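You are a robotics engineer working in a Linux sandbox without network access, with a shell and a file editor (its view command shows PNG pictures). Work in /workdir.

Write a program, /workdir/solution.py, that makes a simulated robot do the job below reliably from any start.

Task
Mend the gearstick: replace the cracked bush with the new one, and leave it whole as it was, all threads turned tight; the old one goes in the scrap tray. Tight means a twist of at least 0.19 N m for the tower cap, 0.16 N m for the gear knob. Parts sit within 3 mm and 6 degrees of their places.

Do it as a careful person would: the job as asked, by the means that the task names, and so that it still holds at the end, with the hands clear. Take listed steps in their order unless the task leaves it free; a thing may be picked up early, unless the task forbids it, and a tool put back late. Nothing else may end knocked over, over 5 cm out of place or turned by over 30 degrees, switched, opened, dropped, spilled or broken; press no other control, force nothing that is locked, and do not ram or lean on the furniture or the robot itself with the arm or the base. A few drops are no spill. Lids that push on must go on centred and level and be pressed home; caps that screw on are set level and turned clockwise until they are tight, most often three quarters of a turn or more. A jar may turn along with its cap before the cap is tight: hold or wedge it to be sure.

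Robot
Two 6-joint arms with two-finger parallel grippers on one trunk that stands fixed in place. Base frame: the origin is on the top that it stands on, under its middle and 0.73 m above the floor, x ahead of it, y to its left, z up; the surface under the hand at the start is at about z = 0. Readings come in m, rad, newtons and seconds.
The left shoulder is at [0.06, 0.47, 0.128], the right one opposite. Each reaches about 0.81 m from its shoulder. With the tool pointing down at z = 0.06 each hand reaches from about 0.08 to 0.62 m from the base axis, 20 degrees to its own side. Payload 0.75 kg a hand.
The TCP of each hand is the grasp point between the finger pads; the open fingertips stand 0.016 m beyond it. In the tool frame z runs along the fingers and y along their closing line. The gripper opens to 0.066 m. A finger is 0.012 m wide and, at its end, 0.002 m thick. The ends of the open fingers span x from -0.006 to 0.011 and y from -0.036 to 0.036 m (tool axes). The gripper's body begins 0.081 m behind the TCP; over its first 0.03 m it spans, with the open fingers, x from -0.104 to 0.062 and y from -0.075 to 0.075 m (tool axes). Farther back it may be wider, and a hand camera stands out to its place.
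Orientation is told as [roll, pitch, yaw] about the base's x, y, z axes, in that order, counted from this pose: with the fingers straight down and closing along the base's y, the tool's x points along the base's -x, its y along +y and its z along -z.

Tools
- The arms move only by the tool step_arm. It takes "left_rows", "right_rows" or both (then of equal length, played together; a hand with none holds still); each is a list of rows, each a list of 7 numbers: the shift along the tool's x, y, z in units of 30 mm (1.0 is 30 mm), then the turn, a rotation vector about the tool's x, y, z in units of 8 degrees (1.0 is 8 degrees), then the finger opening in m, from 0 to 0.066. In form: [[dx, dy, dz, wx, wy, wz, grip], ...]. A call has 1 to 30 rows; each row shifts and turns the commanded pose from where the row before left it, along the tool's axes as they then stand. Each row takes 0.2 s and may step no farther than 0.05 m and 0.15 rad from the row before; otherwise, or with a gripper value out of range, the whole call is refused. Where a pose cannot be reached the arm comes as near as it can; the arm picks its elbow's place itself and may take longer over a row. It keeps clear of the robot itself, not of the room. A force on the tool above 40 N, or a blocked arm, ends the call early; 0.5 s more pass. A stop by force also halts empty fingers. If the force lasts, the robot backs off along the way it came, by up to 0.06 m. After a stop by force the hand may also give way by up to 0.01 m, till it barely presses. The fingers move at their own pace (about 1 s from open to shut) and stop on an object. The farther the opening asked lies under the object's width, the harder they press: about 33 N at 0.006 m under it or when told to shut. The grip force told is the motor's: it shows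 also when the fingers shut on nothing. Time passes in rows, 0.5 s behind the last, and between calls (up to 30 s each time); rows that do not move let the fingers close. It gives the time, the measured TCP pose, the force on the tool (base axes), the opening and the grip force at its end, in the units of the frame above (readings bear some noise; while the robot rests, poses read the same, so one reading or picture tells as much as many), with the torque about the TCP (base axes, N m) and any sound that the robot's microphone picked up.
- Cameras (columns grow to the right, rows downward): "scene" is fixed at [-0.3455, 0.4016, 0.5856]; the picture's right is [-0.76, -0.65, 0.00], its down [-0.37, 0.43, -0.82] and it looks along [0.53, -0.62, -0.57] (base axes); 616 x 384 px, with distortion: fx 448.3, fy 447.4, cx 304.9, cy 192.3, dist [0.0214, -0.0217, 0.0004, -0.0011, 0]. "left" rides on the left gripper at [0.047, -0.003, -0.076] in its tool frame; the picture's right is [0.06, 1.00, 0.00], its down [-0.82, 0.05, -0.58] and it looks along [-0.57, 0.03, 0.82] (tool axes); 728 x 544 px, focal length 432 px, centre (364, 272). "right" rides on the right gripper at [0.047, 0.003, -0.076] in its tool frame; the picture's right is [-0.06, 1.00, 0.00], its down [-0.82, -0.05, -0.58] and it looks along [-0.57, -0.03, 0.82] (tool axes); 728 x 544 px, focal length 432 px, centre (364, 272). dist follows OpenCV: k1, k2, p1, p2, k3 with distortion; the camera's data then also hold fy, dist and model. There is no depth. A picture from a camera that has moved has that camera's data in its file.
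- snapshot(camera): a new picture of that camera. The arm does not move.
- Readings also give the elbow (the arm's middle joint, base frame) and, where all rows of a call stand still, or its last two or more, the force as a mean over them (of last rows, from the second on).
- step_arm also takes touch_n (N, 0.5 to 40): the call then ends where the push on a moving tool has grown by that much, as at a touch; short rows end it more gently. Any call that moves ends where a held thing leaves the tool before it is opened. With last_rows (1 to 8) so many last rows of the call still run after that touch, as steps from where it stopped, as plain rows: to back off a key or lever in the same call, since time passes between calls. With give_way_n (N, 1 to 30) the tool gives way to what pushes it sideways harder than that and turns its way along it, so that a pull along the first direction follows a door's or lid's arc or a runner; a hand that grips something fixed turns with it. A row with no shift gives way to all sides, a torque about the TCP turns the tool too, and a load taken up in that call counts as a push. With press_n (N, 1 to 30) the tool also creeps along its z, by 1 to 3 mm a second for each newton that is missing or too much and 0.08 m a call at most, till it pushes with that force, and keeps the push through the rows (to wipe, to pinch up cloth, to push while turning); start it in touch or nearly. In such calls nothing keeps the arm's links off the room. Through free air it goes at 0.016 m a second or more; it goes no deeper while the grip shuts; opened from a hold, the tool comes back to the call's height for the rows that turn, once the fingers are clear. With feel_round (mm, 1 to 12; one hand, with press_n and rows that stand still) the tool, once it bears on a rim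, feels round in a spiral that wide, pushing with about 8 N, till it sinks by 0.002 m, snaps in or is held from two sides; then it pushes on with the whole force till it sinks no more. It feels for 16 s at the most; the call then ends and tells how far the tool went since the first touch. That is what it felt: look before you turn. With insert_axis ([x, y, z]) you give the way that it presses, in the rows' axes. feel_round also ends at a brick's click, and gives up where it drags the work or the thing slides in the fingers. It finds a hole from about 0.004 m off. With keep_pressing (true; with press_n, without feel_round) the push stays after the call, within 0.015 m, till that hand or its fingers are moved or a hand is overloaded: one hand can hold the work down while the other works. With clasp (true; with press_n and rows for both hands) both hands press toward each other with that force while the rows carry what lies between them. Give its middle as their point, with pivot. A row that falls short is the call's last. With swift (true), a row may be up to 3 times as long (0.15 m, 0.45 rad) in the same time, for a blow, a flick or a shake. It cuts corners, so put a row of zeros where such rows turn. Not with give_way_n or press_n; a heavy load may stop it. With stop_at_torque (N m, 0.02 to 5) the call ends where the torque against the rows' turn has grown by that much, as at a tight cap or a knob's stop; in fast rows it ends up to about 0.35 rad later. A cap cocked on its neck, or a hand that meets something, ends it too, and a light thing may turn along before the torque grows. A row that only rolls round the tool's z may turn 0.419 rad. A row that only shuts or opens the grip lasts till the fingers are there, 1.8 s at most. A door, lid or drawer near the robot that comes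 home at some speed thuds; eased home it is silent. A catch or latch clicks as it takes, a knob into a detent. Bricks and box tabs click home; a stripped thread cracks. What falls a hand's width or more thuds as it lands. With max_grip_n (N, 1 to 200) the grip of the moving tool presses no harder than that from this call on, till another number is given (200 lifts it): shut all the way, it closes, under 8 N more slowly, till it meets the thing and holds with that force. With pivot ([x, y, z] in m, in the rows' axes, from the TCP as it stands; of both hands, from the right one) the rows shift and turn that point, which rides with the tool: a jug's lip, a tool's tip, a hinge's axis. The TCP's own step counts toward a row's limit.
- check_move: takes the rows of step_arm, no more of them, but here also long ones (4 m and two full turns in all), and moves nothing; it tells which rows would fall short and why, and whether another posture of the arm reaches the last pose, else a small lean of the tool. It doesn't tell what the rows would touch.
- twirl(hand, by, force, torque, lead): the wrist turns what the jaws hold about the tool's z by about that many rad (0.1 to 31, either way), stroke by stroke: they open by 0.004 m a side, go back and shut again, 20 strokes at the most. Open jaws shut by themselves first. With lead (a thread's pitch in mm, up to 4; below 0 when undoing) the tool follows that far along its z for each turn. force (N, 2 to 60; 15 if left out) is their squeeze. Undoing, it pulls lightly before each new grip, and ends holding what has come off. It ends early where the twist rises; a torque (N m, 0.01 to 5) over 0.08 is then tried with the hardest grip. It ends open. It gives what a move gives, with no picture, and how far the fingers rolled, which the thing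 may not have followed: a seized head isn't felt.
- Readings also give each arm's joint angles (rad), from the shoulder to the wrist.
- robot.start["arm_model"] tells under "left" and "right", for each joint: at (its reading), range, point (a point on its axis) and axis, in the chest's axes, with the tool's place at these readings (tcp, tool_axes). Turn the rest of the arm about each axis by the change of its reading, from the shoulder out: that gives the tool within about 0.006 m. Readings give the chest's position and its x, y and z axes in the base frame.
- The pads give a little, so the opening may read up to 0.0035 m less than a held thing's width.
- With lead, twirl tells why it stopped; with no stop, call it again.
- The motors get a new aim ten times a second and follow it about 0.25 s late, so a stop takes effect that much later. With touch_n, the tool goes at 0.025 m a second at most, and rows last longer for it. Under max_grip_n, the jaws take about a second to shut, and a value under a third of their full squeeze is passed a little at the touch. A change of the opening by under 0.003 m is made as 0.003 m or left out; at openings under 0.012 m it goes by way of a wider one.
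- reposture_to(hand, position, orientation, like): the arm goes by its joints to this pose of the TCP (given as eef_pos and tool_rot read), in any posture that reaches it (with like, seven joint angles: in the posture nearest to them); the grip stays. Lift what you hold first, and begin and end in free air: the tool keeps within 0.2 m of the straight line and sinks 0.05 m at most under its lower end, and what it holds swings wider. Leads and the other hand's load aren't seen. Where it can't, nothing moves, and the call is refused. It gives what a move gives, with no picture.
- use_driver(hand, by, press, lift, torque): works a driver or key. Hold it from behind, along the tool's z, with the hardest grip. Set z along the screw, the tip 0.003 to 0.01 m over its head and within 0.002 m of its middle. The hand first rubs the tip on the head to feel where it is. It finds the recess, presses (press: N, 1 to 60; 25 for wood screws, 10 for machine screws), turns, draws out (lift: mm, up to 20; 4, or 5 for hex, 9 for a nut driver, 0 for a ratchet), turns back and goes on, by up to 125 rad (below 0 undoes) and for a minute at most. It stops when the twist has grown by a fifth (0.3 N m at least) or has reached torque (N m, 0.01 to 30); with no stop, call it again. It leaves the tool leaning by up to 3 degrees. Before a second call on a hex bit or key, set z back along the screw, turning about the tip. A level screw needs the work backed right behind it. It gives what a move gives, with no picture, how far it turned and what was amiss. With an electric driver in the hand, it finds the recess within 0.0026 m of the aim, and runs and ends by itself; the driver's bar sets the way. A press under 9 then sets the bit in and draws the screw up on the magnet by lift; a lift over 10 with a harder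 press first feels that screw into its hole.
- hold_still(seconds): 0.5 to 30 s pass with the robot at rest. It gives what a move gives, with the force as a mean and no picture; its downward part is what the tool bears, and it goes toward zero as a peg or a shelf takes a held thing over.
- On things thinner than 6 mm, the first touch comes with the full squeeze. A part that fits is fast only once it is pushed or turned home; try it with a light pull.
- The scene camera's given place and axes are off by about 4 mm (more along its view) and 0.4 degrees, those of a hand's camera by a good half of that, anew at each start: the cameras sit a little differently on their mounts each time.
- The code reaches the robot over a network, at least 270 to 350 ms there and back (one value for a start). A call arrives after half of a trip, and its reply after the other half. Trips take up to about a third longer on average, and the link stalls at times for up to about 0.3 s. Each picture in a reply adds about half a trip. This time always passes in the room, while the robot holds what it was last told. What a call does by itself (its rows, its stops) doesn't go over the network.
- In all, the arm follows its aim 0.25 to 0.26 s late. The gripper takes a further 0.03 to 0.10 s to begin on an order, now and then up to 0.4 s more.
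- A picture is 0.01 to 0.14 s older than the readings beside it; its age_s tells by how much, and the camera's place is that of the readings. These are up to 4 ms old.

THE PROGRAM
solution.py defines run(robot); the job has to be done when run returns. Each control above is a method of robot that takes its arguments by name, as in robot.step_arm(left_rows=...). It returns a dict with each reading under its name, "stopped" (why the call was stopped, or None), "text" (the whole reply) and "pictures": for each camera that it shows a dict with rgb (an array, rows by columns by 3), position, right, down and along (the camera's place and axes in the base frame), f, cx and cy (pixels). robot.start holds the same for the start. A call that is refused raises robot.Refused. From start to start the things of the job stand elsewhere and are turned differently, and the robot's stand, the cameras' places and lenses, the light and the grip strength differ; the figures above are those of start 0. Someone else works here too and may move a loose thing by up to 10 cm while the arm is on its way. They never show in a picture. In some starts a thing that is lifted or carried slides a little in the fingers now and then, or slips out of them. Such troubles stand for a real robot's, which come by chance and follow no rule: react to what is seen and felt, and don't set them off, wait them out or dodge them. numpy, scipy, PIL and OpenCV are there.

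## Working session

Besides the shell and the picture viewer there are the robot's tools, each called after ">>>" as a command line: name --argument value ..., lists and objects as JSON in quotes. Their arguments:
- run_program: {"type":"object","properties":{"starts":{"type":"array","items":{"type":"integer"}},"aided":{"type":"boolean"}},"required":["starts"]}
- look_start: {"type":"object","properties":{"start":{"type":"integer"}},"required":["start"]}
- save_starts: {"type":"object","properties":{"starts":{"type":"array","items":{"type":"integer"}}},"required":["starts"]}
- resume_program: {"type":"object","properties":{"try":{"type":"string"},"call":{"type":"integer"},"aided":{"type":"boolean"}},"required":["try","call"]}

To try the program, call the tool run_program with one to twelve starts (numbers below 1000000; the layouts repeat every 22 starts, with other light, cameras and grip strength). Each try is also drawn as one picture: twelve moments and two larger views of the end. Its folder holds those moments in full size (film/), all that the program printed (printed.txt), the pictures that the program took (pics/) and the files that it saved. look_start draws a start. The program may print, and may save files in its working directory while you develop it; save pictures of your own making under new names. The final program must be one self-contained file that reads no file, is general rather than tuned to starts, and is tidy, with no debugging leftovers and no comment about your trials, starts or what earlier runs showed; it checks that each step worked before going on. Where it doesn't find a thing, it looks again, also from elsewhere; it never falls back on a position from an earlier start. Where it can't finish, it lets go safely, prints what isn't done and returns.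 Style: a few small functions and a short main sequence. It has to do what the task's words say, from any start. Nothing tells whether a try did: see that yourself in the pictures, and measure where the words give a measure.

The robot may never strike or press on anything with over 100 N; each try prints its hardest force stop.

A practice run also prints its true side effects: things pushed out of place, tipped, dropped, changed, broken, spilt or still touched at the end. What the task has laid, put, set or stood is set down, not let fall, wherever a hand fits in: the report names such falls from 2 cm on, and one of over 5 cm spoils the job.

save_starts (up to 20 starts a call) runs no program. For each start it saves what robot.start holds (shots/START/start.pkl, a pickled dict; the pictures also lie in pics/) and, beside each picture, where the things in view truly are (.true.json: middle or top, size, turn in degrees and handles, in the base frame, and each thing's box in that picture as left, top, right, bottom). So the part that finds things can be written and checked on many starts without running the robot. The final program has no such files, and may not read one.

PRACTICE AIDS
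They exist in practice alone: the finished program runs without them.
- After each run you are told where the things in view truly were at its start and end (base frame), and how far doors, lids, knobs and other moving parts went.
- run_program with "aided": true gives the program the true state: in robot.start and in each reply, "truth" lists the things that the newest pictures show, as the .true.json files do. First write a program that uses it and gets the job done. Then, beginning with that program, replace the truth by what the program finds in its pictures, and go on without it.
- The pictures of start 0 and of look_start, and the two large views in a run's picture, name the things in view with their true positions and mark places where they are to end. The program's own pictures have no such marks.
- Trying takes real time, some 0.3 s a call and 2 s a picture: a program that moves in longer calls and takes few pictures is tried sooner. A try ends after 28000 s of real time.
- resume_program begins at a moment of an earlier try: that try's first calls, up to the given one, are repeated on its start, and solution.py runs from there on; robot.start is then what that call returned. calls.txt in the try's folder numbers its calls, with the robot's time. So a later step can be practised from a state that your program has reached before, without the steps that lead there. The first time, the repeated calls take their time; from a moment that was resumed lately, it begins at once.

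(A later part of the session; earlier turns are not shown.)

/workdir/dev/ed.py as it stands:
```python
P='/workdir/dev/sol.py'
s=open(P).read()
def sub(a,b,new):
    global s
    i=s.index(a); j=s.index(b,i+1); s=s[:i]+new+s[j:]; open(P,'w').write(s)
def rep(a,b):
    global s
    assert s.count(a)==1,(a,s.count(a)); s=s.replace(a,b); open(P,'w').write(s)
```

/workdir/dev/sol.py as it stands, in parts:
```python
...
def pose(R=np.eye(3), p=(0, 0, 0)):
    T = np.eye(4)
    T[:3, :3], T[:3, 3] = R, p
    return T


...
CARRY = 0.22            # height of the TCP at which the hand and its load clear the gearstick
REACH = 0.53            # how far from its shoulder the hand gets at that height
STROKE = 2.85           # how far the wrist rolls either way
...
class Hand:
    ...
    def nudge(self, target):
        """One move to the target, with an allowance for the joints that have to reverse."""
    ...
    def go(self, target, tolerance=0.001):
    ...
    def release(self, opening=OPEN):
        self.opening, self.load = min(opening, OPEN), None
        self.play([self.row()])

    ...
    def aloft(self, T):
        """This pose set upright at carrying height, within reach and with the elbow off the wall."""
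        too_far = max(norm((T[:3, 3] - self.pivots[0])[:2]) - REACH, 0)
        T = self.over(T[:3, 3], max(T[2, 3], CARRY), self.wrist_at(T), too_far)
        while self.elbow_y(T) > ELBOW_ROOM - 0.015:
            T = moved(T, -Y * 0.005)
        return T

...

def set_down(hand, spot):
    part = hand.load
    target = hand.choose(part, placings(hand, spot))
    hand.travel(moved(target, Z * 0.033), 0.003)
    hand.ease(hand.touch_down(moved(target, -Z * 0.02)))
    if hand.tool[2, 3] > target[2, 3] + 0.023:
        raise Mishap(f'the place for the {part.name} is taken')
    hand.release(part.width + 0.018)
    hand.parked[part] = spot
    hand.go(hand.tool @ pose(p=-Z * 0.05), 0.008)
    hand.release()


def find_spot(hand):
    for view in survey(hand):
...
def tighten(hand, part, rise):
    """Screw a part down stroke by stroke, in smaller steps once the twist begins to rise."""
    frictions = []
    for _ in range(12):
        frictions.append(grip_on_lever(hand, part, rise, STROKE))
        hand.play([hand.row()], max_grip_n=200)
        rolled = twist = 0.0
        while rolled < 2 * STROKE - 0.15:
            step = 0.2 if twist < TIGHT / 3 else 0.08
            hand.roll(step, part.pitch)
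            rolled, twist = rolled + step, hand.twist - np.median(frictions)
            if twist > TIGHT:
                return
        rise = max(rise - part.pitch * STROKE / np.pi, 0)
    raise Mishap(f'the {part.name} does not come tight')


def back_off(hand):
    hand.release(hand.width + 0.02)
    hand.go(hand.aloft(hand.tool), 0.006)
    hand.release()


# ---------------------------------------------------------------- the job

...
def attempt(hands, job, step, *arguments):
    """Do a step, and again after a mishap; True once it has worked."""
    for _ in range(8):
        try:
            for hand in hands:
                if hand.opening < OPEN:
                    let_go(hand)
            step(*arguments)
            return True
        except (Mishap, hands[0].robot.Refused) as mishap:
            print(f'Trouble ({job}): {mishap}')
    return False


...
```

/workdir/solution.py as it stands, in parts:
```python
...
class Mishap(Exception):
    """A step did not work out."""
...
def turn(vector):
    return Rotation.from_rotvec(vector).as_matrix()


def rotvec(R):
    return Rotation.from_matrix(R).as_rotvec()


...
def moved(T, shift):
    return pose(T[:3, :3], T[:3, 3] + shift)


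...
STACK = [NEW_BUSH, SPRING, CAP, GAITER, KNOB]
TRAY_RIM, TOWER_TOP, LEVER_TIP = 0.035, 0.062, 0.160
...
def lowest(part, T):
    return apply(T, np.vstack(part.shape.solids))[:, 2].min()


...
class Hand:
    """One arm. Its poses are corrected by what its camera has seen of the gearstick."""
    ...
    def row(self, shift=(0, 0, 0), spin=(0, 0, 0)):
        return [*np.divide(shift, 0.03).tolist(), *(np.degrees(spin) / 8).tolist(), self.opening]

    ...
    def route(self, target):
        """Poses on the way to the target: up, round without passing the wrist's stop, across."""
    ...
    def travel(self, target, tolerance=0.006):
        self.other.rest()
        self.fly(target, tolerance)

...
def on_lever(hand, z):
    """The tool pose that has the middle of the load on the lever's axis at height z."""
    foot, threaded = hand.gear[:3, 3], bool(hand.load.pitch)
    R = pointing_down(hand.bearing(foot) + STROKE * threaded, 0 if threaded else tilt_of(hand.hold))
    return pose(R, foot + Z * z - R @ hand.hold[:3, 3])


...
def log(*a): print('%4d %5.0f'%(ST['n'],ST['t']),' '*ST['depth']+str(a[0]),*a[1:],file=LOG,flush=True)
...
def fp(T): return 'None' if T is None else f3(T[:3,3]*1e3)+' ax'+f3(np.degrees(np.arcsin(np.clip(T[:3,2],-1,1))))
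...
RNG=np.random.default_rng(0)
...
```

View /workdir/pics/m.png

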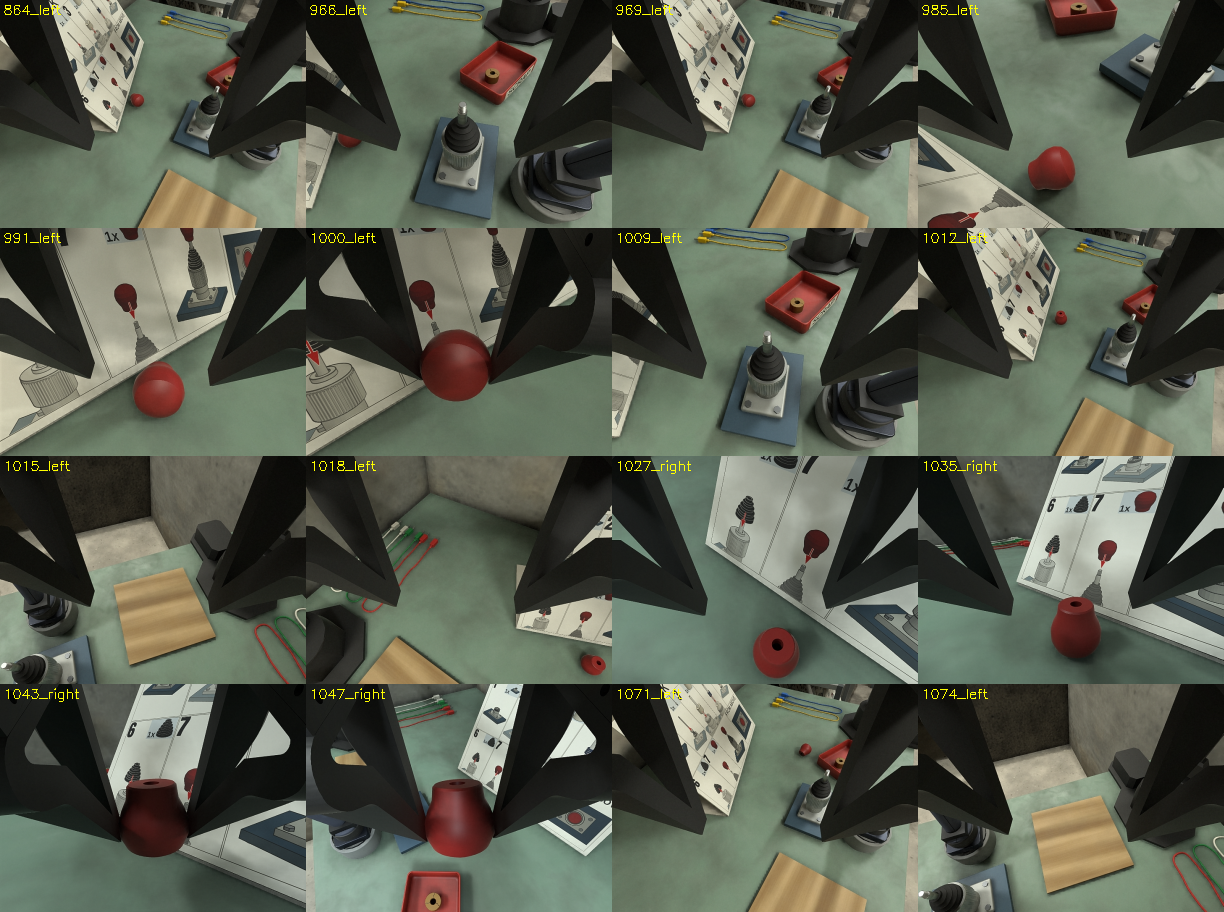

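```bash
cd /workdir; dev/R 071_start3018 30 110 "free_spot|choose|locate|find_plate|calibrate" 150 | head -24; awk '$1>=690 && $1<=945 {k=$4; if(k!=p){printf "%s:%s ",$1,k}; p=k}' runs/069_start3012/calls.txt; dev/mkres 3012 11 "[NEW_BUSH,SPRING,CAP,GAITER]"; cat >> solution.py <<'E'
def can_reach(self, target):
    poses = [self.tool] + self.route(target) + [target]
    steps = [inv(a) @ b for a, b in zip(poses, poses[1:])]
    rows = [self.row(T[:3, 3], rotvec(T[:3, :3])) for T in steps]
    t=self.robot.check_move(**{self.side + '_rows': rows})['text']
    log('CM',fp(target),len(rows),t.replace('\n',' ')[:230])
    return 'short' not in t
Hand.can_reach=can_reach
def lower_onto_lever(h,p): raise SystemExit
E
```

```text
35 put_on gaiter
38 height_on_lever gaiter None sc0.29 
38 unhook gaiter left
44 grasp l p[195.5 46.9 159.1] w43.2 Fz1 Mz0.02 q7 1.23
48 slide True to 220 l p[195.3 46.8 219.7] w43.2 Fz
49 check_hold [-4.3 -0.1 2.6] tilt-55.7 sc0.84 c0.96 l p[195.3 46.8 219.7] w43.2 Fz-6 Mz0.12 q7 1.23 
52 set_down left
66 touch_down 10 to 4 l p[196.6 228.3 30.2] w43.6 Fz14 Mz-0.09 q7 2.55 | 51.5/2w43 48.5/1w43 46.0/3w43 42.6/3w43 40.8/3w43 37.7/4w43 35.2/5w43 33.3/5w
73 find_part gaiter [196.6 238.0 29.2] ax[0.6 -1.2 88.7] 
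73 pick_up gaiter left
78 find_part gaiter [194.3 234.3 30.8] ax[0.2 -0.4 89.6] 
81 find_part gaiter [195.0 235.3 29.6] ax[0.1 -0.7 89.3] 
88 grasp l p[194.3 235.8 26.8] w36.0 Fz3 Mz-0.12 q7 0.12
90 check_hold [-1.0 -0.0 -1.9] tilt-0.3 sc0.95 c0.93 l p[194.7 237.5 67.1] w36.0 Fz-5 Mz-0.09 q7 0.12 
90 lower_onto_lever gaiter left
95 check_hold [-1.0 -0.0 -1.8] tilt-0.3 sc0.96 c0.96 l p[188.2 45.8 200.1] w36.0 Fz3 Mz0.08 q7 0.10 
108 slide True to 136 l p[186.8 47.1 135.1] w42.9 Fz3 Mz-0.07 q7 0.10 | 182.1/2w36 177.5/2w36 172.5/2w36 168.5/3w40 163.3/1w43 158.8/2w43 155.2/4w43 1
109 slide True to 127 l p[187.6 47.0 126.2] w42.9 Fz2 Mz-0.09 q7 0.10 | 126.2/2w43
690:snapshot 691:step_arm 692:hold_still 693:step_arm 697:snapshot 698:step_arm 700:snapshot 701:step_arm 702:check_move 799:step_arm 801:snapshot 802:step_arm 804:snapshot 805:step_arm 806:check_move 903:step_arm 905:snapshot 906:step_arm 908:snapshot 909:step_arm 910:check_move 921:step_arm 924:snapshot 925:check_move 926:step_arm 929:snapshot 930:step_arm 938:snapshot 939:check_move 940:step_arm 941:hold_still 942:step_arm 
```

>>> resume_program --try "069_start3012" --call 696

```text
start 3012: the program ran to its end; ended at 1616 s after 626 calls; force stops 0; side effects: gl knob is still touched; picture: runs/072_start3012/film.png
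truly, at the start (base frame, m): gearstick middle [0.13, -0.015, 0.031], turned -90.0 degrees; gear lever rod middle [0.13, -0.015, 0.093], turned -90.0 degrees; new bush middle [0.114, 0.227, 0.019], turned 158.0 degrees; lever gaiter middle [0.13, -0.015, 0.113], turned -90.0 degrees; tower cap middle [0.13, -0.015, 0.077], turned -90.0 degrees; gear knob middle [0.13, -0.015, 0.169], turned -90.0 degrees; scrap tray top [0.099, -0.231, 0.004], turned 62.0 degrees; gearstick leaflet middle [0.487, -0.057, 0.133], turned -71.0 degrees; yellow test lead middle [0.303, -0.48, 0.003]; yellow plug middle [0.459, -0.46, 0.007], turned 90.0 degrees; yellow plug middle [0.459, -0.5, 0.007], turned 90.0 degrees; blue plug middle [0.459, -0.52, 0.007], turned 90.0 degrees; blue test lead middle [0.303, -0.54, 0.003]; blue plug middle [0.459, -0.56, 0.007], turned 90.0 degrees; scrap tray middle [0.099, -0.231, 0.018], turned -118.0 degrees; spare parts board middle [0.069, 0.244, 0.005], turned -93.0 degrees
truly, at the end (base frame, m): gearstick middle [0.132, -0.008, 0.031], turned -88.0 degrees; gear lever rod middle [0.132, -0.008, 0.093], turned -88.0 degrees; lever gaiter middle [0.132, -0.008, 0.113], turned -88.0 degrees; tower cap middle [0.132, -0.008, 0.077], turned 138.0 degrees; gear knob middle [0.242, 0.055, 0.056], turned 132.0 degrees; cracked bush middle [0.11, -0.213, 0.014], turned -93.0 degrees; scrap tray top [0.099, -0.231, 0.004], turned 62.0 degrees; spare parts board middle [0.069, 0.244, 0.005], turned -93.0 degrees; gearstick leaflet middle [0.487, -0.057, 0.133], turned -71.0 degrees; yellow test lead middle [0.303, -0.48, 0.003]; yellow plug middle [0.459, -0.46, 0.007], turned 90.0 degrees; scrap tray middle [0.099, -0.231, 0.018], turned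 -118.0 degrees; blue test lead middle [0.303, -0.54, 0.003]; yellow plug middle [0.459, -0.5, 0.007], turned 90.0 degrees; blue plug middle [0.459, -0.52, 0.007], turned 90.0 degrees; blue plug middle [0.459, -0.56, 0.007], turned 90.0 degrees
Trouble (put on the gear knob): the left hand has no room
Trouble (put on the gear knob): the left hand has no room
Trouble (put on the gear knob): the left hand has no room
Trouble (put on the gear knob): the left hand has no room
Trouble (put on the gear knob): stopped in row 7 (left hand): the held thing left the tool; the commanded pose is now the measured one
Trouble (put on the gear knob): the gear knob cannot be made out in the fingers
Trouble (put on the gear knob): the gear knob cannot be made out in the fingers
```

```bash
cd /workdir; grep -n "CM" runs/072_start3012/log.txt | sed -E 's/  */ /g' | awk 'NR<=3 || NR==30 || NR==60 || NR==96' | cut -c1-330; echo; grep -v " CM " runs/072_start3012/log.txt | sed -E 's/  */ /g; s/ skew\[[^]]*\]//' | grep -vE "free_spot|find_plate|calibrate|locate|height_on|unhook|None" | cut -c1-150 | head -70
```

```text
23: 43 1086 CM [332.1 5.0 29.3] ax[0.0 0.0 -90.0] 3 left hand would fall short: row 2 (row 2: the arm is stretched; short by 0.006 m and 0.0 rad; another posture of the arm reaches the last pose)
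24: 44 1086 CM [332.1 5.0 29.3] ax[0.0 0.0 -90.0] 3 left hand would fall short: row 2 (row 2: the arm is stretched; short by 0.006 m and 0.017 rad; another posture of the arm reaches the last pose)
25: 45 1086 CM [332.1 5.0 29.3] ax[0.0 0.0 -90.0] 3 left hand would fall short: row 2 (row 2: the arm is stretched; short by 0.006 m and 0.0 rad; another posture of the arm reaches the last pose)
52: 72 1086 CM [332.1 3.0 26.0] ax[0.0 17.2 -72.8] 3 left hand would fall short: row 2 (row 2: the arm is stretched; short by 0.006 m and 0.0 rad; another posture of the arm reaches the last pose)
82: 102 1086 CM [330.1 4.5 26.0] ax[16.6 4.4 -72.8] 3 left hand would fall short: row 2 (row 2: the arm is stretched; short by 0.006 m and 0.035 rad; another posture of the arm reaches the last pose)
118: 138 1086 CM [328.4 7.1 24.9] ax[31.6 -17.6 -52.8] 3 left hand would fall short: row 2 (row 2: the arm is stretched; short by 0.005 m and 0.017 rad; another posture of the arm reaches the last pose)

 14 1040 find_gearstick right
 28 1062 find_gearstick left
 35 1072 put_on gear knob
 41 1082 find_part gear knob [332.1 5.0 19.3] ax[-59.9 23.9 17.2] 
 41 1082 pick_up gear knob left
 139 1086 MISHAP the left hand has no room
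 139 1086 put_on gear knob
 146 1128 find_part gear knob [332.7 4.9 19.2] ax[-59.9 24.0 17.0] 
 146 1128 pick_up gear knob left
 155 1131 choose wrist60 lean0 short104
 159 1140 find_part gear knob [332.4 -1.3 20.8] ax[-59.0 25.3 16.8] 
 167 1140 MISHAP the left hand has no room
 167 1140 put_on gear knob
 175 1159 find_part gear knob [331.7 7.2 19.9] ax[-59.5 24.2 17.3] 
 175 1159 pick_up gear knob left
 273 1163 MISHAP the left hand has no room
 273 1163 put_on gear knob
 280 1205 find_part gear knob [331.4 6.1 20.2] ax[-60.0 24.1 16.8] 
 280 1205 pick_up gear knob left
 361 1209 choose wrist-75 lean37 short184
 370 1246 find_part gear knob [331.3 -4.5 25.8] ax[-60.0 24.1 16.8] 
 371 1246 choose wrist35 lean-17 short0
 376 1259 find_part gear knob [331.3 -2.4 22.1] ax[-58.8 25.7 16.6] 
 384 1275 grasp l p[328.7 -1.2 26.7] w36.2 Fz1 Mz0.09 q7 0.80
 386 1276 check_hold [-0.9 -0.1 6.3] tilt56.4 sc0.85 c0.96 l p[328.5 -2.2 62.2] w36.2 Fz-5 Mz0.05 q7 0.76 
 386 1276 set_down left
 424 1276 MISHAP the left hand has no room
 424 1276 let_go left
 426 1292 check_hold [-0.9 -0.1 6.3] tilt56.3 sc0.89 c0.96 l p[328.9 -4.2 67.2] w36.2 Fz-2 Mz0.05 q7 0.76 
 427 1297 !! stopped in row 7 (left hand): the held thing left the tool; the commanded pose is now the measured one ['heard: thud']
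 427 1297 MISHAP stopped in row 7 (left hand): the held thing left the tool; the commanded pose is now the measured one
 427 1297 let_go left
 433 1307 put_on gear knob
 440 1318 find_part gear knob [220.9 17.1 29.6] ax[-4.7 12.9 76.2] 
 440 1318 pick_up gear knob left
 442 1320 choose wrist85 lean17 short38
 447 1328 find_part gear knob [224.8 6.1 20.7] ax[28.8 58.1 -12.4] 
 448 1328 choose wrist130 lean37 short0
 454 1340 find_part gear knob [219.1 7.1 19.8] ax[5.1 15.3 -73.8] 
 455 1340 choose wrist127 lean37 short0
 457 1347 find_part gear knob [219.2 6.9 19.8] ax[6.7 15.3 -73.2] 
 466 1364 grasp l p[221.5 11.0 25.0] w36.2 Fz0 Mz0.11 q7 1.40
 468 1365 MISHAP the gear knob cannot be made out in the fingers
 468 1365 let_go left
 470 1368 check_hold [-2.9 -0.7 9.8] tilt43.9 sc0.45 c0.95 l p[222.4 11.4 60.6] w36.0 Fz-5 Mz0.02 q7 1.49 
 470 1368 set_down left
 471 1368 choose wrist-9 lean37 short0
 488 1396 touch_down 8 to 10 l p[241.8 69.4 31.3] w36.0 Fz11 Mz0.07 q7 -0.11 | 55.9/-2 52.6/1 53.0/-0 50.2/2 47.8/2 43.5/1 40.2/3 38.3/3 35.4/3 31.4/3
 492 1402 put_on gear knob
 499 1413 find_part gear knob [246.5 79.0 18.7] ax[-1.6 -13.9 -76.0] 
 499 1413 pick_up gear knob left
 501 1416 choose wrist4 lean0 short0
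 506 1424 find_part gear knob [245.0 77.8 18.8] ax[11.8 -4.1 77.5] 
 507 1424 choose wrist45 lean13 short0
 511 1432 find_part gear knob [245.8 79.6 24.9] ax[12.6 -65.1 -21.1] 
 512 1432 choose wrist-12 lean37 short0
 516 1444 find_part gear knob [246.1 75.3 27.3] ax[3.7 -9.3 -80.0] 
 517 1444 choose wrist-4 lean37 short0
 519 1450 find_part gear knob [245.3 77.1 22.1] ax[19.5 -61.6 19.8] 
 520 1450 choose wrist-4 lean37 short0
 521 1450 find_part gear knob [245.1 77.3 22.4] ax[19.5 -61.6 19.8] 
 527 1469 grasp l p[247.4 73.4 29.6] w36.2 Fz0 Mz0.03 q7 -0.03
 529 1470 MISHAP the gear knob cannot be made out in the fingers
 529 1470 let_go left
 531 1473 MISHAP the gear knob cannot be made out in the fingers
 531 1473 set_down left
 532 1473 choose wrist4 lean-33 short0
 549 1499 touch_down 6 to 6 l p[219.0 150.9 28.5] w36.2 Fz9 Mz-0.03 q7 0.82 | 55.5/3 52.5/4 48.9/3 46.1/4 43.4/2 40.7/4 37.2/4 34.3/2 31.2/2 28.9/3 28
 553 1504 put_on gear knob
 560 1515 find_part gear knob [220.0 143.3 19.5] ax[16.5 -68.1 14.0] 
```

```bash
cd /workdir/dev; PYTHONPATH=.:$PYTHONPATH python - <<'E'
from ed import *
rep("REACH = 0.53            # how far from its shoulder the hand gets at that height","REACH = 0.51            # how far from its shoulder the hand surely gets at that height")
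rep("    for _ in range(8):\n        try:","    for _ in range(12):\n        try:")
E
cd ..; diff dev/sol_v068.py dev/sol.py | grep -c '^[<>]'; dev/mkres 3012 11 "[NEW_BUSH,SPRING,CAP,GAITER]"
```

```text
28
```

>>> resume_program --try "069_start3012" --call 696

```text
start 3012: the program ran to its end; ended at 1480 s after 346 calls; force stops 0; side effects: none; picture: runs/073_start3012/film.png
truly, at the start (base frame, m): gearstick middle [0.13, -0.015, 0.031], turned -90.0 degrees; gear lever rod middle [0.13, -0.015, 0.093], turned -90.0 degrees; new bush middle [0.114, 0.227, 0.019], turned 158.0 degrees; lever gaiter middle [0.13, -0.015, 0.113], turned -90.0 degrees; tower cap middle [0.13, -0.015, 0.077], turned -90.0 degrees; gear knob middle [0.13, -0.015, 0.169], turned -90.0 degrees; scrap tray top [0.099, -0.231, 0.004], turned 62.0 degrees; gearstick leaflet middle [0.487, -0.057, 0.133], turned -71.0 degrees; yellow test lead middle [0.303, -0.48, 0.003]; yellow plug middle [0.459, -0.46, 0.007], turned 90.0 degrees; yellow plug middle [0.459, -0.5, 0.007], turned 90.0 degrees; blue plug middle [0.459, -0.52, 0.007], turned 90.0 degrees; blue test lead middle [0.303, -0.54, 0.003]; blue plug middle [0.459, -0.56, 0.007], turned 90.0 degrees; scrap tray middle [0.099, -0.231, 0.018], turned -118.0 degrees; spare parts board middle [0.069, 0.244, 0.005], turned -93.0 degrees
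truly, at the end (base frame, m): gearstick middle [0.132, -0.008, 0.031], turned -88.0 degrees; gear lever rod middle [0.132, -0.008, 0.093], turned -89.0 degrees; lever gaiter middle [0.132, -0.008, 0.113], turned -91.0 degrees; tower cap middle [0.132, -0.008, 0.077], turned 138.0 degrees; gear knob middle [0.132, -0.008, 0.169], turned -33.0 degrees; cracked bush middle [0.11, -0.213, 0.014], turned -93.0 degrees; scrap tray top [0.099, -0.231, 0.004], turned 62.0 degrees; red test lead middle [0.303, 0.45, 0.003]; yellow test lead middle [0.303, -0.48, 0.003]; green test lead middle [0.303, 0.51, 0.003]; red plug middle [0.459, 0.43, 0.007], turned 90.0 degrees; yellow plug middle [0.459, -0.46, 0.007], turned 90.0 degrees; scrap tray middle [0.099, -0.231, 0.018], turned -118.0 degrees; blue test lead middle [0.303, -0.54, 0.003]; red plug middle [0.459, 0.47, 0.007], turned 90.0 degrees; green plug middle [0.459, 0.49, 0.007], turned 90.0 degrees
Trouble (put on the gear knob): the left hand did not get where it was sent
The gearstick is mended.
```

```bash
cd /workdir; dev/R 073_start3012 35 135 "free_spot|find_plate|calibrate|locate|height_on|unhook|None $" 190 | head -45
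```

```text
35 put_on gear knob
41 find_part gear knob [325.7 12.1 25.8] ax[-9.9 16.5 70.6] 
41 pick_up gear knob left
43 choose wrist-0 lean0 short0
48 find_part gear knob [332.7 -0.5 21.7] ax[-58.8 25.3 17.0] 
49 choose wrist34 lean-17 short0
54 find_part gear knob [330.9 -2.6 21.9] ax[-58.7 25.7 16.6] 
60 grasp l p[329.6 -1.0 27.5] w36.2 Fz0 Mz0.07 q7 0.79
62 check_hold [-0.0 -0.1 6.9] tilt56.4 sc0.87 c0.96 l p[330.1 -1.0 61.7] w36.5 Fz-6 Mz0.04 q7 0.76 
62 set_down left
63 choose wrist-8 lean37 short0
78 touch_down 7 to 8 l p[245.1 44.4 33.8] w36.5 Fz10 Mz-0.12 q7 -0.12 | 54.9/-2 54.3/0 53.4/-1 51.2/1 46.7/2 42.8/-1 38.7/-1 36.3/-0 33.8/6 33.8/10
81 !! None ['left hand out of reach,approached as far as the arm can: row 1 (row 1: joint 5 at its end (1 is at the shoulder); short by 0.009 m and 0.0 rad)']
82 !! None ['left hand out of reach,approached as far as the arm can: row 1 (row 1: joint 5 at its end (1 is at the shoulder); short by 0.018 m and 0.0 rad)']
83 !! None ['left hand out of reach,approached as far as the arm can: row 1 (row 1: joint 5 at its end (1 is at the shoulder); short by 0.018 m and 0.0 rad)']
84 !! None ['left hand out of reach,approached as far as the arm can: row 1 (row 1: joint 5 at its end (1 is at the shoulder); short by 0.018 m and 0.0 rad)']
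85 !! None ['left hand out of reach,approached as far as the arm can: row 1 (row 1: joint 5 at its end (1 is at the shoulder); short by 0.018 m and 0.0 rad)']
86 !! None ['left hand out of reach,approached as far as the arm can: row 1 (row 1: joint 5 at its end (1 is at the shoulder); short by 0.018 m and 0.0 rad)']
86 MISHAP the left hand did not get where it was sent
86 let_go left
90 put_on gear knob
96 find_part gear knob [245.4 48.3 19.7] ax[1.3 1.1 88.3] 
96 pick_up gear knob left
98 choose wrist6 lean0 short0
103 find_part gear knob [244.9 44.5 22.7] ax[-0.8 0.9 88.8] 
104 choose wrist7 lean0 short0
106 find_part gear knob [244.6 44.5 22.5] ax[-0.6 0.6 89.1] 
111 grasp l p[244.0 44.7 31.0] w36.7 Fz3 Mz-0.10 q7 0.15
113 check_hold [-0.7 -0.1 8.7] tilt-0.4 sc0.96 c0.97 l p[243.5 45.6 65.7] w36.7 Fz-6 Mz0.11 q7 0.15 
113 lower_onto_lever gear knob left
118 check_hold [-0.7 -0.2 8.7] tilt-0.4 sc0.92 c0.98 l p[137.3 -7.5 207.5] w36.7 Fz3 Mz-0.11 q7 2.86 
128 touch_down 7 to 174 l p[136.1 -7.7 187.5] w36.7 Fz10 Mz-0.06 q7 2.86 | 195.9/4 191.0/3 189.1/2 187.8/5 187.8/6 187.8/1 187.5/4 187.5/10
129 start_thread gear knob left
```

```bash
cd /workdir/dev; PYTHONPATH=.:$PYTHONPATH python - <<'E'
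from ed import *
rep("""    hand.go(hand.tool @ pose(p=-Z * 0.05), 0.008)
    hand.release()


def find_spot""","""    hand.nudge(hand.tool @ pose(p=-Z * 0.05))
    back_off(hand)


def find_spot""")
sub("def back_off(hand):","# ---------------------------------------------------------------- the job","")
rep("def set_down(hand, spot):","""def back_off(hand):
    hand.release(hand.width + 0.02)
    hand.go(hand.aloft(hand.tool), 0.006)
    hand.release()


def set_down(hand, spot):""")
E
grep -n -B3 -A3 "^# -.* the job" sol.py; sed -n '81,200p' dbg.py | cut -c1-220
```

```text
1072-    raise Mishap(f'the {part.name} does not come tight')
1073-
1074-
1075:# ---------------------------------------------------------------- the job
1076-
1077-def take_off(hands, part):
1078-    hand = hands[0]
def plainpost(r,v,face,T):
    seen=cv2.erode(v.silhouette([face],T),None,iterations=2)>v.hidden
    return '%.2f'%np.ptp(np.percentile(v.tones[seen,2],(15,85)))
wrapfn(View,'is_plain',plainpost,False)
wrapfn(Hand,'choose',lambda r,h,p,o:'wrist%.0f lean%.0f short%d'%(np.degrees(h.wrist_at(r)),np.degrees(np.arcsin(r[2,0])),ST.pop('short',0)),False)
wrapfn(G,'reddest',lambda r,*a:'%s %.0f %s'%(f3(r[0]*1e3),r[1]*1e3,tr('tray')),False)
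TW=[]
def rollpost(r,h,a,*p):
    if 0<a<0.41 and p: TW.append('%.2f'%h.twist); return None
wrapfn(Hand,'roll',rollpost,False)
_rel=Hand.release
def rel(h,*a):
    if TW: log('twists',' '.join(TW),hs(h)); TW.clear()
    return _rel(h,*a)
Hand.release=rel
wrapfn(Hand,'go',lambda r,h,T,tol=0.001:'miss %s'%f3(h.error(T)[:3]*1e3) if norm(h.error(T)[:3])>2*tol else None,False)
DROPS={}
RNG=np.random.default_rng(0)
_fly=Hand.fly; _shift=Hand.shift
def fly(h,*a):
    if h.load:
        who=sys._getframe(2).f_code.co_name; key=(h.load.name,who)
        if key in DROPS: ST['arm']=DROPS.pop(key)
    try: return _fly(h,*a)
    finally: ST.pop('arm',None)
def shift(h,m):
    if 'arm' in ST and norm(m[:2])>0.03: ST.pop('arm'); ST['drop']=1
    return _shift(h,m)
Hand.fly=fly; Hand.shift=shift
_run=run
def run(robot):
    global RNG
    RNG=np.random.default_rng(int(abs(np.sum(robot.start['left_eef_pos'])+np.sum(robot.start['right_joint angles']))*1e4))
    if INJECT:
        keys=[(p.name,w) for p in STACK for w in ('set_down','lower_onto_lever') if (p,w)!=(NEW_BUSH,'set_down')]+[(OLD_BUSH.name,'centre_on_tray')]
        for i in RNG.permutation(len(keys))[:INJECT]: DROPS[keys[i]]=1
        log('plan',list(DROPS))
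    try: _run(Proxy(robot))
    except Exception: log(traceback.format_exc()); raise
    finally: pickle.dump((SHOTS,FITS),open('fits.pkl','wb')); log('end cpu %.0f'%time.process_time())
```

```bash
cd /workdir; dev/mk; cat > dev/tipdrop.py <<'E'
_lol=lower_onto_lever; DROPPED=set()
def lower_onto_lever(h,part):
    if part in STACK and part not in DROPPED:
        DROPPED.add(part); r=RNG.uniform(0.15,0.36)*part.width; a=RNG.uniform(0,6.28)
        h.travel(moved(on_lever(h,LEVER_TIP-lowest(part,pose())+0.022),r*turn(Z*a)@X),0.002)
        log('TIPDROP',part.name,'%.1f'%(r*1e3)); h.release(part.width+0.025)
        raise Mishap('test drop over the lever')
    return _lol(h,part)
E
cat dev/tipdrop.py >> solution.py; python3 -m py_compile solution.py
```

```text
(no output)
```

>>> run_program --starts '[3100,3101,3102,3103,3104,3105]'

```text
start 3100: the program ran to its end; ended at 1396 s after 842 calls; force stops 0; side effects: gl cap is still touched; picture: runs/074_start3100/film.png
truly, at the start (base frame, m): gearstick middle [0.13, -0.015, 0.031], turned -90.0 degrees; new bush middle [0.114, 0.227, 0.019], turned 158.0 degrees; lever gaiter middle [0.13, -0.015, 0.113], turned -90.0 degrees; tower cap middle [0.13, -0.015, 0.077], turned -90.0 degrees; gear knob middle [0.13, -0.015, 0.169], turned -90.0 degrees; scrap tray top [0.099, -0.231, 0.004], turned 62.0 degrees; red plug middle [0.459, 0.47, 0.007], turned 90.0 degrees; green plug middle [0.459, 0.49, 0.007], turned 90.0 degrees; red plug middle [0.459, 0.43, 0.007], turned 90.0 degrees; green plug middle [0.459, 0.53, 0.007], turned 90.0 degrees; white plug middle [0.459, 0.55, 0.007], turned 90.0 degrees; red test lead middle [0.303, 0.45, 0.003]; green test lead middle [0.303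, 0.51, 0.003]; white plug middle [0.459, 0.59, 0.007], turned 90.0 degrees; white test lead middle [0.303, 0.57, 0.003]; gearstick leaflet middle [0.487, -0.057, 0.133], turned -71.0 degrees
truly, at the end (base frame, m): gearstick middle [0.13, -0.014, 0.031], turned -89.0 degrees; gear lever rod middle [0.131, -0.014, 0.093], turned -89.0 degrees; new bush middle [0.131, -0.014, 0.064], turned 175.0 degrees; lever spring middle [0.131, -0.014, 0.082], turned 131.0 degrees; lever gaiter middle [0.208, 0.108, 0.019], turned -68.0 degrees; tower cap middle [0.077, 0.03, 0.041], turned -23.0 degrees; gear knob middle [0.241, 0.037, 0.019], turned -110.0 degrees; cracked bush middle [0.111, -0.21, 0.014], turned -93.0 degrees; scrap tray top [0.099, -0.231, 0.004], turned 62.0 degrees; red test lead middle [0.303, 0.45, 0.003]; yellow test lead middle [0.303, -0.48, 0.003]; green test lead middle [0.303, 0.51, 0.003]; red plug middle [0.459, 0.43, 0.007], turned 90.0 degrees; yellow plug middle [0.459, -0.46, 0.007], turned 90.0 degrees; scrap tray middle [0.099, -0.231, 0.018], turned -118.0 degrees; blue test lead middle [0.303, -0.54, 0.003]
Trouble (put on the new bush): test drop over the lever
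Trouble (put on the spring): test drop over the lever
Trouble (put on the tower cap): test drop over the lever
Trouble (put on the tower cap): the tower cap is not as it was seen
Trouble (put on the tower cap): the tower cap is not as it was seen
Trouble (put on the tower cap): the tower cap is not as it was seen
Trouble (put on the tower cap): the tower cap is not as it was seen
Trouble (put on the tower cap): the tower cap is not as it was seen
Trouble (put on the tower cap): the tower cap is not as it was seen
Trouble (put on the tower cap): the tower cap is not as it was seen
Trouble (put on the tower cap): the tower cap is not as it was seen
Trouble (put on the tower cap): the tower cap is not as it was seen
Trouble (put on the tower cap): the tower cap is not as it was seen
Trouble (put on the tower cap): the tower cap is not as it was seen
Not done: put on the tower cap, put on the gaiter, put on the gear knob

start 3101: the program ran to its end; ended at 1734 s after 1043 calls; force stops 0; side effects: none; picture: runs/074_start3101/film.png
truly, at the start (base frame, m): gearstick middle [0.18, 0.035, 0.031], turned -90.0 degrees; new bush middle [0.177, 0.195, 0.019], turned -112.0 degrees; lever gaiter middle [0.18, 0.035, 0.113], turned -90.0 degrees; tower cap middle [0.18, 0.035, 0.077], turned -90.0 degrees; gear knob middle [0.18, 0.035, 0.169], turned -90.0 degrees; scrap tray top [0.198, -0.151, 0.004], turned 80.0 degrees; gearstick leaflet middle [0.528, -0.04, 0.133], turned -92.0 degrees; scrap tray middle [0.198, -0.151, 0.018], turned -100.0 degrees; spare parts board middle [0.128, 0.261, 0.005], turned -87.0 degrees; yellow test lead middle [0.353, -0.43, 0.003]; yellow plug middle [0.509, -0.41, 0.007], turned 90.0 degrees; red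 test lead middle [0.353, 0.5, 0.003]; yellow plug middle [0.509, -0.45, 0.007], turned 90.0 degrees; blue test lead middle [0.353, -0.49, 0.003]
truly, at the end (base frame, m): gearstick middle [0.18, 0.035, 0.031], turned -90.0 degrees; gear lever rod middle [0.179, 0.035, 0.093], turned -90.0 degrees; new bush middle [0.18, 0.035, 0.064], turned -29.0 degrees; lever spring middle [0.178, 0.035, 0.082], turned 155.0 degrees; lever gaiter middle [0.278, 0.141, 0.019], turned -76.0 degrees; tower cap middle [0.158, 0.035, 0.143], turned 111.0 degrees; gear knob middle [0.296, 0.075, 0.019], turned -133.0 degrees; cracked bush middle [0.2, -0.148, 0.014], turned -107.0 degrees; scrap tray top [0.198, -0.15, 0.004], turned 80.0 degrees; yellow test lead middle [0.353, -0.43, 0.003]; blue test lead middle [0.353, -0.49, 0.003]; spare parts board middle [0.128, 0.261, 0.005], turned -87.0 degrees; red test lead middle [0.353, 0.5, 0.003]; scrap tray middle [0.198, -0.15, 0.018], turned -100.0 degrees; yellow plug middle [0.509, -0.41, 0.007], turned 90.0 degrees; green test lead middle [0.353, 0.56, 0.003]
Trouble (put on the new bush): test drop over the lever
Trouble (put on the spring): test drop over the lever
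Trouble (put on the spring): the spring is not as it was seen
Trouble (put on the spring): the spring has slid in the fingers
Trouble (put on the tower cap): test drop over the lever
Trouble (put on the tower cap): the tower cap is not as it was seen
Trouble (put on the tower cap): the tower cap is not as it was seen
Trouble (put on the tower cap): the tower cap is not as it was seen
Trouble (put on the tower cap): the tower cap is not as it was seen
Trouble (put on the tower cap): the tower cap is not as it was seen
Trouble (put on the tower cap): the tower cap is not as it was seen
Trouble (put on the tower cap): the tower cap is not as it was seen
Trouble (put on the tower cap): the tower cap is not as it was seen
Trouble (put on the tower cap): the tower cap is not as it was seen
Trouble (put on the tower cap): the tower cap is not as it was seen
Trouble (put on the tower cap): the tower cap is not as it was seen
Not done: put on the tower cap, put on the gaiter, put on the gear knob

start 3102: the program ran to its end; ended at 1125 s after 731 calls; force stops 0; side effects: none; picture: runs/074_start3102/film.png
truly, at the start (base frame, m): gearstick middle [0.18, -0.015, 0.031], turned -90.0 degrees; new bush middle [0.116, 0.21, 0.019], turned -60.0 degrees; lever gaiter middle [0.18, -0.015, 0.113], turned -90.0 degrees; tower cap middle [0.18, -0.015, 0.077], turned -90.0 degrees; gear knob middle [0.18, -0.015, 0.169], turned -90.0 degrees; scrap tray top [0.156, -0.307, 0.004], turned 64.0 degrees; yellow test lead middle [0.353, -0.48, 0.003]; blue test lead middle [0.353, -0.54, 0.003]; yellow plug middle [0.509, -0.46, 0.007], turned 90.0 degrees; yellow plug middle [0.509, -0.5, 0.007], turned 90.0 degrees; blue plug middle [0.509, -0.52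, 0.007], turned 90.0 degrees; blue plug middle [0.509, -0.56, 0.007], turned 90.0 degrees; gearstick leaflet middle [0.549, -0.11, 0.133], turned -78.0 degrees; spare parts board middle [0.176, 0.254, 0.005], turned -69.0 degrees; scrap tray middle [0.156, -0.307, 0.018], turned -116.0 degrees
truly, at the end (base frame, m): gearstick middle [0.18, -0.015, 0.031], turned -90.0 degrees; gear lever rod middle [0.18, -0.015, 0.093], turned -89.0 degrees; new bush middle [0.18, -0.015, 0.064], turned 153.0 degrees; lever spring middle [0.129, -0.003, 0.024], turned -82.0 degrees; lever gaiter middle [0.23, 0.111, 0.019], turned -63.0 degrees; tower cap middle [0.182, 0.211, 0.032], turned -11.0 degrees; gear knob middle [0.289, 0.04, 0.019], turned -116.0 degrees; cracked bush middle [0.166, -0.287, 0.014], turned -106.0 degrees; scrap tray top [0.156, -0.307, 0.004], turned 64.0 degrees; scrap tray middle [0.156, -0.307, 0.018], turned -116.0 degrees; spare parts board middle [0.176, 0.254, 0.005], turned -69.0 degrees; red test lead middle [0.353, 0.45, 0.003]; yellow test lead middle [0.353, -0.48, 0.003]; green test lead middle [0.353, 0.51, 0.003]; blue test lead middle [0.353, -0.54, 0.003]; red plug middle [0.509, 0.43, 0.007], turned 90.0 degrees
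Trouble (put on the new bush): the new bush is not in the fingers
Trouble (put on the new bush): test drop over the lever
Trouble (put on the spring): test drop over the lever
Trouble (put on the spring): the right hand has no room
Trouble (put on the spring): the right hand has no room
Trouble (put on the spring): the right hand has no room
Trouble (put on the spring): the right hand has no room
Trouble (put on the spring): the right hand has no room
Trouble (put on the spring): the right hand has no room
Trouble (put on the spring): the right hand has no room
Trouble (put on the spring): the right hand has no room
Trouble (put on the spring): the right hand has no room
Trouble (put on the spring): the right hand has no room
Trouble (put on the spring): the right hand has no room
Not done: put on the spring, put on the tower cap, put on the gaiter, put on the gear knob

start 3103: the program ran to its end; ended at 4505 s after 2494 calls; force stops 0; side effects: none; picture: runs/074_start3103/film.png
truly, at the start (base frame, m): gearstick middle [0.18, 0.035, 0.031], turned -90.0 degrees; gear lever rod middle [0.18, 0.035, 0.093], turned -90.0 degrees; new bush middle [0.17, 0.272, 0.019], turned 97.0 degrees; lever gaiter middle [0.18, 0.035, 0.113], turned -90.0 degrees; tower cap middle [0.18, 0.035, 0.077], turned -90.0 degrees; gear knob middle [0.18, 0.035, 0.169], turned -90.0 degrees; scrap tray top [0.192, -0.195, 0.004], turned 119.0 degrees; gearstick leaflet middle [0.519, 0.127, 0.133], turned -75.0 degrees; scrap tray middle [0.192, -0.195, 0.018], turned -61.0 degrees; yellow test lead middle [0.353, -0.43, 0.003]; spare parts board middle [0.138, 0.259, 0.005], turned -69.0 degrees; yellow plug middle [0.509, -0.41, 0.007], turned 90.0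 degrees; yellow plug middle [0.509, -0.45, 0.007], turned 90.0 degrees; blue test lead middle [0.353, -0.49, 0.003]; blue plug middle [0.509, -0.47, 0.007], turned 90.0 degrees; blue plug middle [0.509, -0.51, 0.007], turned 90.0 degrees
truly, at the end (base frame, m): gearstick middle [0.179, 0.037, 0.031], turned -90.0 degrees; gear lever rod middle [0.179, 0.037, 0.093], turned -89.0 degrees; lever gaiter middle [0.192, -0.018, 0.038], turned -19.0 degrees; tower cap middle [0.179, 0.037, 0.077], turned -60.0 degrees; gear knob middle [0.294, 0.08, 0.019], turned -119.0 degrees; cracked bush middle [0.184, -0.195, 0.014], turned -107.0 degrees; scrap tray top [0.192, -0.195, 0.004], turned 119.0 degrees; yellow test lead middle [0.353, -0.428, 0.003]; spare parts board middle [0.138, 0.259, 0.005], turned -69.0 degrees; scrap tray middle [0.192, -0.195, 0.018], turned -61.0 degrees; blue test lead middle [0.353, -0.49, 0.003]; red test lead middle [0.353, 0.5, 0.003]; yellow plug middle [0.509, -0.41, 0.007], turned 90.0 degrees; gearstick leaflet middle [0.519, 0.127, 0.133], turned -75.0 degrees; yellow plug middle [0.509, -0.45, 0.007], turned 90.0 degrees; green test lead middle [0.353, 0.56, 0.003]
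Trouble (put on the new bush): test drop over the lever
Trouble (put on the spring): the spring is not as it was seen
Trouble (put on the spring): test drop over the lever
Trouble (put on the spring): the spring is not to be seen
Trouble (put on the spring): the spring is not to be seen
Trouble (put on the spring): the spring is not to be seen
Trouble (put on the spring): the spring is not to be seen
Trouble (put on the spring): the spring is not to be seen
Trouble (put on the spring): the spring is not to be seen
Trouble (put on the spring): the spring is not to be seen
Trouble (put on the spring): the spring is not to be seen
Trouble (put on the tower cap): test drop over the lever
Trouble (put on the tower cap): the tower cap has slid in the fingers
Trouble (put on the gaiter): test drop over the lever
Trouble (put on the gaiter): the gaiter is not to be seen
Trouble (put on the gaiter): the gaiter is not to be seen
Trouble (put on the gaiter): the gaiter is not to be seen
Trouble (put on the gaiter): the gaiter is not to be seen
Trouble (put on the gaiter): the gaiter is not to be seen
Trouble (put on the gaiter): the gaiter is not to be seen
Trouble (put on the gaiter): the gaiter is not to be seen
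Trouble (put on the gaiter): the gaiter is not to be seen
Trouble (put on the gaiter): the gaiter is not to be seen
Trouble (put on the gaiter): the gaiter is not to be seen
Trouble (put on the gaiter): the gaiter is not to be seen
Not done: put on the gaiter, put on the gear knob

start 3104: the program ran to its end; ended at 1678 s after 973 calls; force stops 0; side effects: none; picture: runs/074_start3104/film.png
truly, at the start (base frame, m): gearstick middle [0.18, -0.015, 0.031], turned -90.0 degrees; gear lever rod middle [0.18, -0.015, 0.093], turned -90.0 degrees; new bush middle [0.217, 0.126, 0.016], turned 93.0 degrees; lever gaiter middle [0.18, -0.015, 0.113], turned -90.0 degrees; tower cap middle [0.18, -0.015, 0.077], turned -90.0 degrees; gear knob middle [0.18, -0.015, 0.169], turned -90.0 degrees; scrap tray top [0.106, -0.28, 0.004], turned 99.0 degrees; yellow test lead middle [0.353, -0.48, 0.003]; blue test lead middle [0.353, -0.54, 0.003]; yellow plug middle [0.509, -0.46, 0.007], turned 90.0 degrees; yellow plug middle [0.509, -0.5, 0.007], turned 90.0 degrees; blue plug middle [0.509, -0.52, 0.007], turned 90.0 degrees; blue plug middle [0.509, -0.56, 0.007], turned 90.0 degrees; gearstick leaflet middle [0.529, -0.07, 0.133], turned -73.0 degrees; spare parts board middle [0.129, 0.208, 0.005], turned -68.0 degrees; scrap tray middle [0.106, -0.28, 0.018], turned -81.0 degrees
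truly, at the end (base frame, m): gearstick middle [0.18, -0.015, 0.031], turned -90.0 degrees; gear lever rod middle [0.18, -0.015, 0.093], turned -90.0 degrees; new bush middle [0.18, -0.015, 0.064], turned 172.0 degrees; lever spring middle [0.181, -0.015, 0.082], turned 61.0 degrees; lever gaiter middle [0.289, 0.109, 0.019], turned -87.0 degrees; tower cap middle [0.1, -0.054, 0.025], turned -28.0 degrees; gear knob middle [0.289, 0.039, 0.019], turned -116.0 degrees; cracked bush middle [0.108, -0.254, 0.014], turned -90.0 degrees; scrap tray top [0.106, -0.28, 0.004], turned 99.0 degrees; red test lead middle [0.353, 0.45, 0.003]; yellow test lead middle [0.353, -0.48, 0.003]; scrap tray middle [0.106, -0.28, 0.018], turned -81.0 degrees; green test lead middle [0.353, 0.51, 0.003]; spare parts board middle [0.129, 0.208, 0.005], turned -68.0 degrees; blue test lead middle [0.353, -0.54, 0.003]; red plug middle [0.509, 0.43, 0.007], turned 90.0 degrees
Trouble (put on the new bush): test drop over the lever
Trouble (put on the spring): test drop over the lever
Trouble (put on the spring): the left hand did not get where it was sent
Trouble (put on the spring): the left hand did not get where it was sent
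Trouble (put on the spring): the left hand did not get where it was sent
Trouble (put on the tower cap): test drop over the lever
Trouble (put on the tower cap): the right hand has no room
Trouble (put on the tower cap): the tower cap is not as it was seen
Trouble (put on the tower cap): the tower cap is not as it was seen
Trouble (put on the tower cap): the right hand has no room
Trouble (put on the tower cap): the tower cap is not as it was seen
Trouble (put on the tower cap): the tower cap is not as it was seen
Trouble (put on the tower cap): the tower cap is not as it was seen
Trouble (put on the tower cap): the tower cap is not as it was seen
Trouble (put on the tower cap): the tower cap is not as it was seen
Trouble (put on the tower cap): the tower cap is not as it was seen
Trouble (put on the tower cap): the right hand has no room
Not done: put on the tower cap, put on the gaiter, put on the gear knob

start 3105: the program ran to its end; ended at 1929 s after 1283 calls; force stops 0; side effects: none; picture: runs/074_start3105/film.png
truly, at the start (base frame, m): gearstick middle [0.13, 0.035, 0.031], turned -90.0 degrees; new bush middle [0.018, 0.206, 0.019], turned -70.0 degrees; lever gaiter middle [0.13, 0.035, 0.113], turned -90.0 degrees; tower cap middle [0.13, 0.035, 0.077], turned -90.0 degrees; gear knob middle [0.13, 0.035, 0.169], turned -90.0 degrees; scrap tray top [0.028, -0.192, 0.004], turned 77.0 degrees; gearstick leaflet middle [0.485, 0.107, 0.133], turned -74.0 degrees; yellow plug middle [0.459, -0.41, 0.007], turned 90.0 degrees; yellow test lead middle [0.303, -0.43, 0.003]; spare parts board middle [0.114, 0.256, 0.005], turned -89.0 degrees; yellow plug middle [0.459, -0.45, 0.007], turned 90.0 degrees; blue plug middle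 [0.459, -0.47, 0.007], turned 90.0 degrees; blue test lead middle [0.303, -0.49, 0.003]; blue plug middle [0.459, -0.51, 0.007], turned 90.0 degrees; scrap tray middle [0.028, -0.192, 0.018], turned -103.0 degrees; red test lead middle [0.303, 0.5, 0.003]
truly, at the end (base frame, m): gearstick middle [0.129, 0.039, 0.031], turned -91.0 degrees; gear lever rod middle [0.129, 0.039, 0.093], turned -93.0 degrees; lever gaiter middle [0.129, 0.039, 0.113], turned -167.0 degrees; tower cap middle [0.129, 0.039, 0.077], turned 86.0 degrees; gear knob middle [0.129, 0.039, 0.169], turned -119.0 degrees; cracked bush middle [0.034, -0.174, 0.014], turned -82.0 degrees; scrap tray top [0.027, -0.194, 0.004], turned 76.0 degrees; yellow test lead middle [0.303, -0.43, 0.003]; blue test lead middle [0.303, -0.49, 0.003]; red test lead middle [0.303, 0.5, 0.003]; yellow plug middle [0.459, -0.41, 0.007], turned 90.0 degrees; spare parts board middle [0.114, 0.256, 0.005], turned -89.0 degrees; yellow plug middle [0.459, -0.45, 0.007], turned 90.0 degrees; blue plug middle [0.459, -0.47, 0.007], turned 90.0 degrees; red plug middle [0.459, 0.48, 0.007], turned 90.0 degrees; green test lead middle [0.303, 0.56, 0.003]
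Trouble (put on the new bush): test drop over the lever
Trouble (put on the spring): test drop over the lever
Trouble (put on the tower cap): test drop over the lever
Trouble (put on the gaiter): test drop over the lever
Trouble (put on the gear knob): test drop over the lever
The gearstick is mended.
```

```bash
cd /workdir; for s in 3100 3101 3102 3103 3104; do echo "== $s"; awk '/TIPDROP/{n=NR} {a[NR]=$0} END{for(i=n;i<n+40&&i<=NR;i++)print a[i]}' runs/074_start$s/log.txt | sed -E 's/  */ /g; s/ skew\[[^]]*\]//' | grep -E "TIPDROP|find_part|choose|MISHAP" | grep -v "test drop" | cut -c1-110 | head -8; done
```

```text
== 3100
 596 902 TIPDROP tower cap 11.0
 604 917 find_part tower cap None 
 607 924 find_part tower cap None 
 610 933 find_part tower cap None 
 612 938 find_part tower cap [413.7 136.0 47.1] ax[-8.3 81.7 0.7] 
 614 941 choose wrist-2 lean0 short0
 618 948 find_part tower cap None 
 618 948 MISHAP the tower cap is not as it was seen
== 3101
 845 1376 TIPDROP tower cap 9.8
 852 1388 find_part tower cap [166.3 -64.1 36.4] ax[80.1 5.4 -8.3] 
 854 1392 choose wrist-75 lean0 short0
 861 1403 find_part tower cap None 
 861 1403 MISHAP the tower cap is not as it was seen
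 870 1421 find_part tower cap [165.1 -61.2 37.1] ax[79.5 8.7 -5.8] 
 872 1424 choose wrist-76 lean0 short0
 879 1436 find_part tower cap None 
== 3102
 593 913 TIPDROP spring 5.4
 604 928 find_part spring [128.5 -9.6 9.0] ax[2.6 8.0 81.6] 
 605 931 MISHAP the right hand has no room
 616 947 find_part spring [128.1 -10.9 9.7] ax[-1.2 -1.9 87.7] 
 617 950 MISHAP the right hand has no room
 628 965 find_part spring [128.8 -10.2 9.1] ax[3.3 7.1 82.2] 
 629 968 MISHAP the right hand has no room
 640 983 find_part spring [128.2 -4.8 18.5] ax[-1.5 -1.0 88.2] 
== 3103
1624 2745 TIPDROP gaiter 13.9
1631 2755 find_part gaiter None 
1634 2761 find_part gaiter None 
1637 2770 find_part gaiter None 
1639 2774 find_part gaiter None 
1642 2780 find_part gaiter None 
1644 2782 find_part gaiter None 
1646 2785 find_part gaiter None 
== 3104
 719 1076 TIPDROP tower cap 15.3
 728 1092 find_part tower cap None 
 731 1098 find_part tower cap [103.9 -43.6 25.9] ax[22.1 0.4 -67.9] 
 733 1103 choose wrist156 lean17 short0
 739 1119 find_part tower cap [108.1 -62.4 28.4] ax[-20.5 1.9 69.4] 
 739 1119 MISHAP the right hand has no room
 749 1144 find_part tower cap None 
 752 1150 find_part tower cap [103.5 -43.7 24.0] ax[22.3 0.3 -67.7] 
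```

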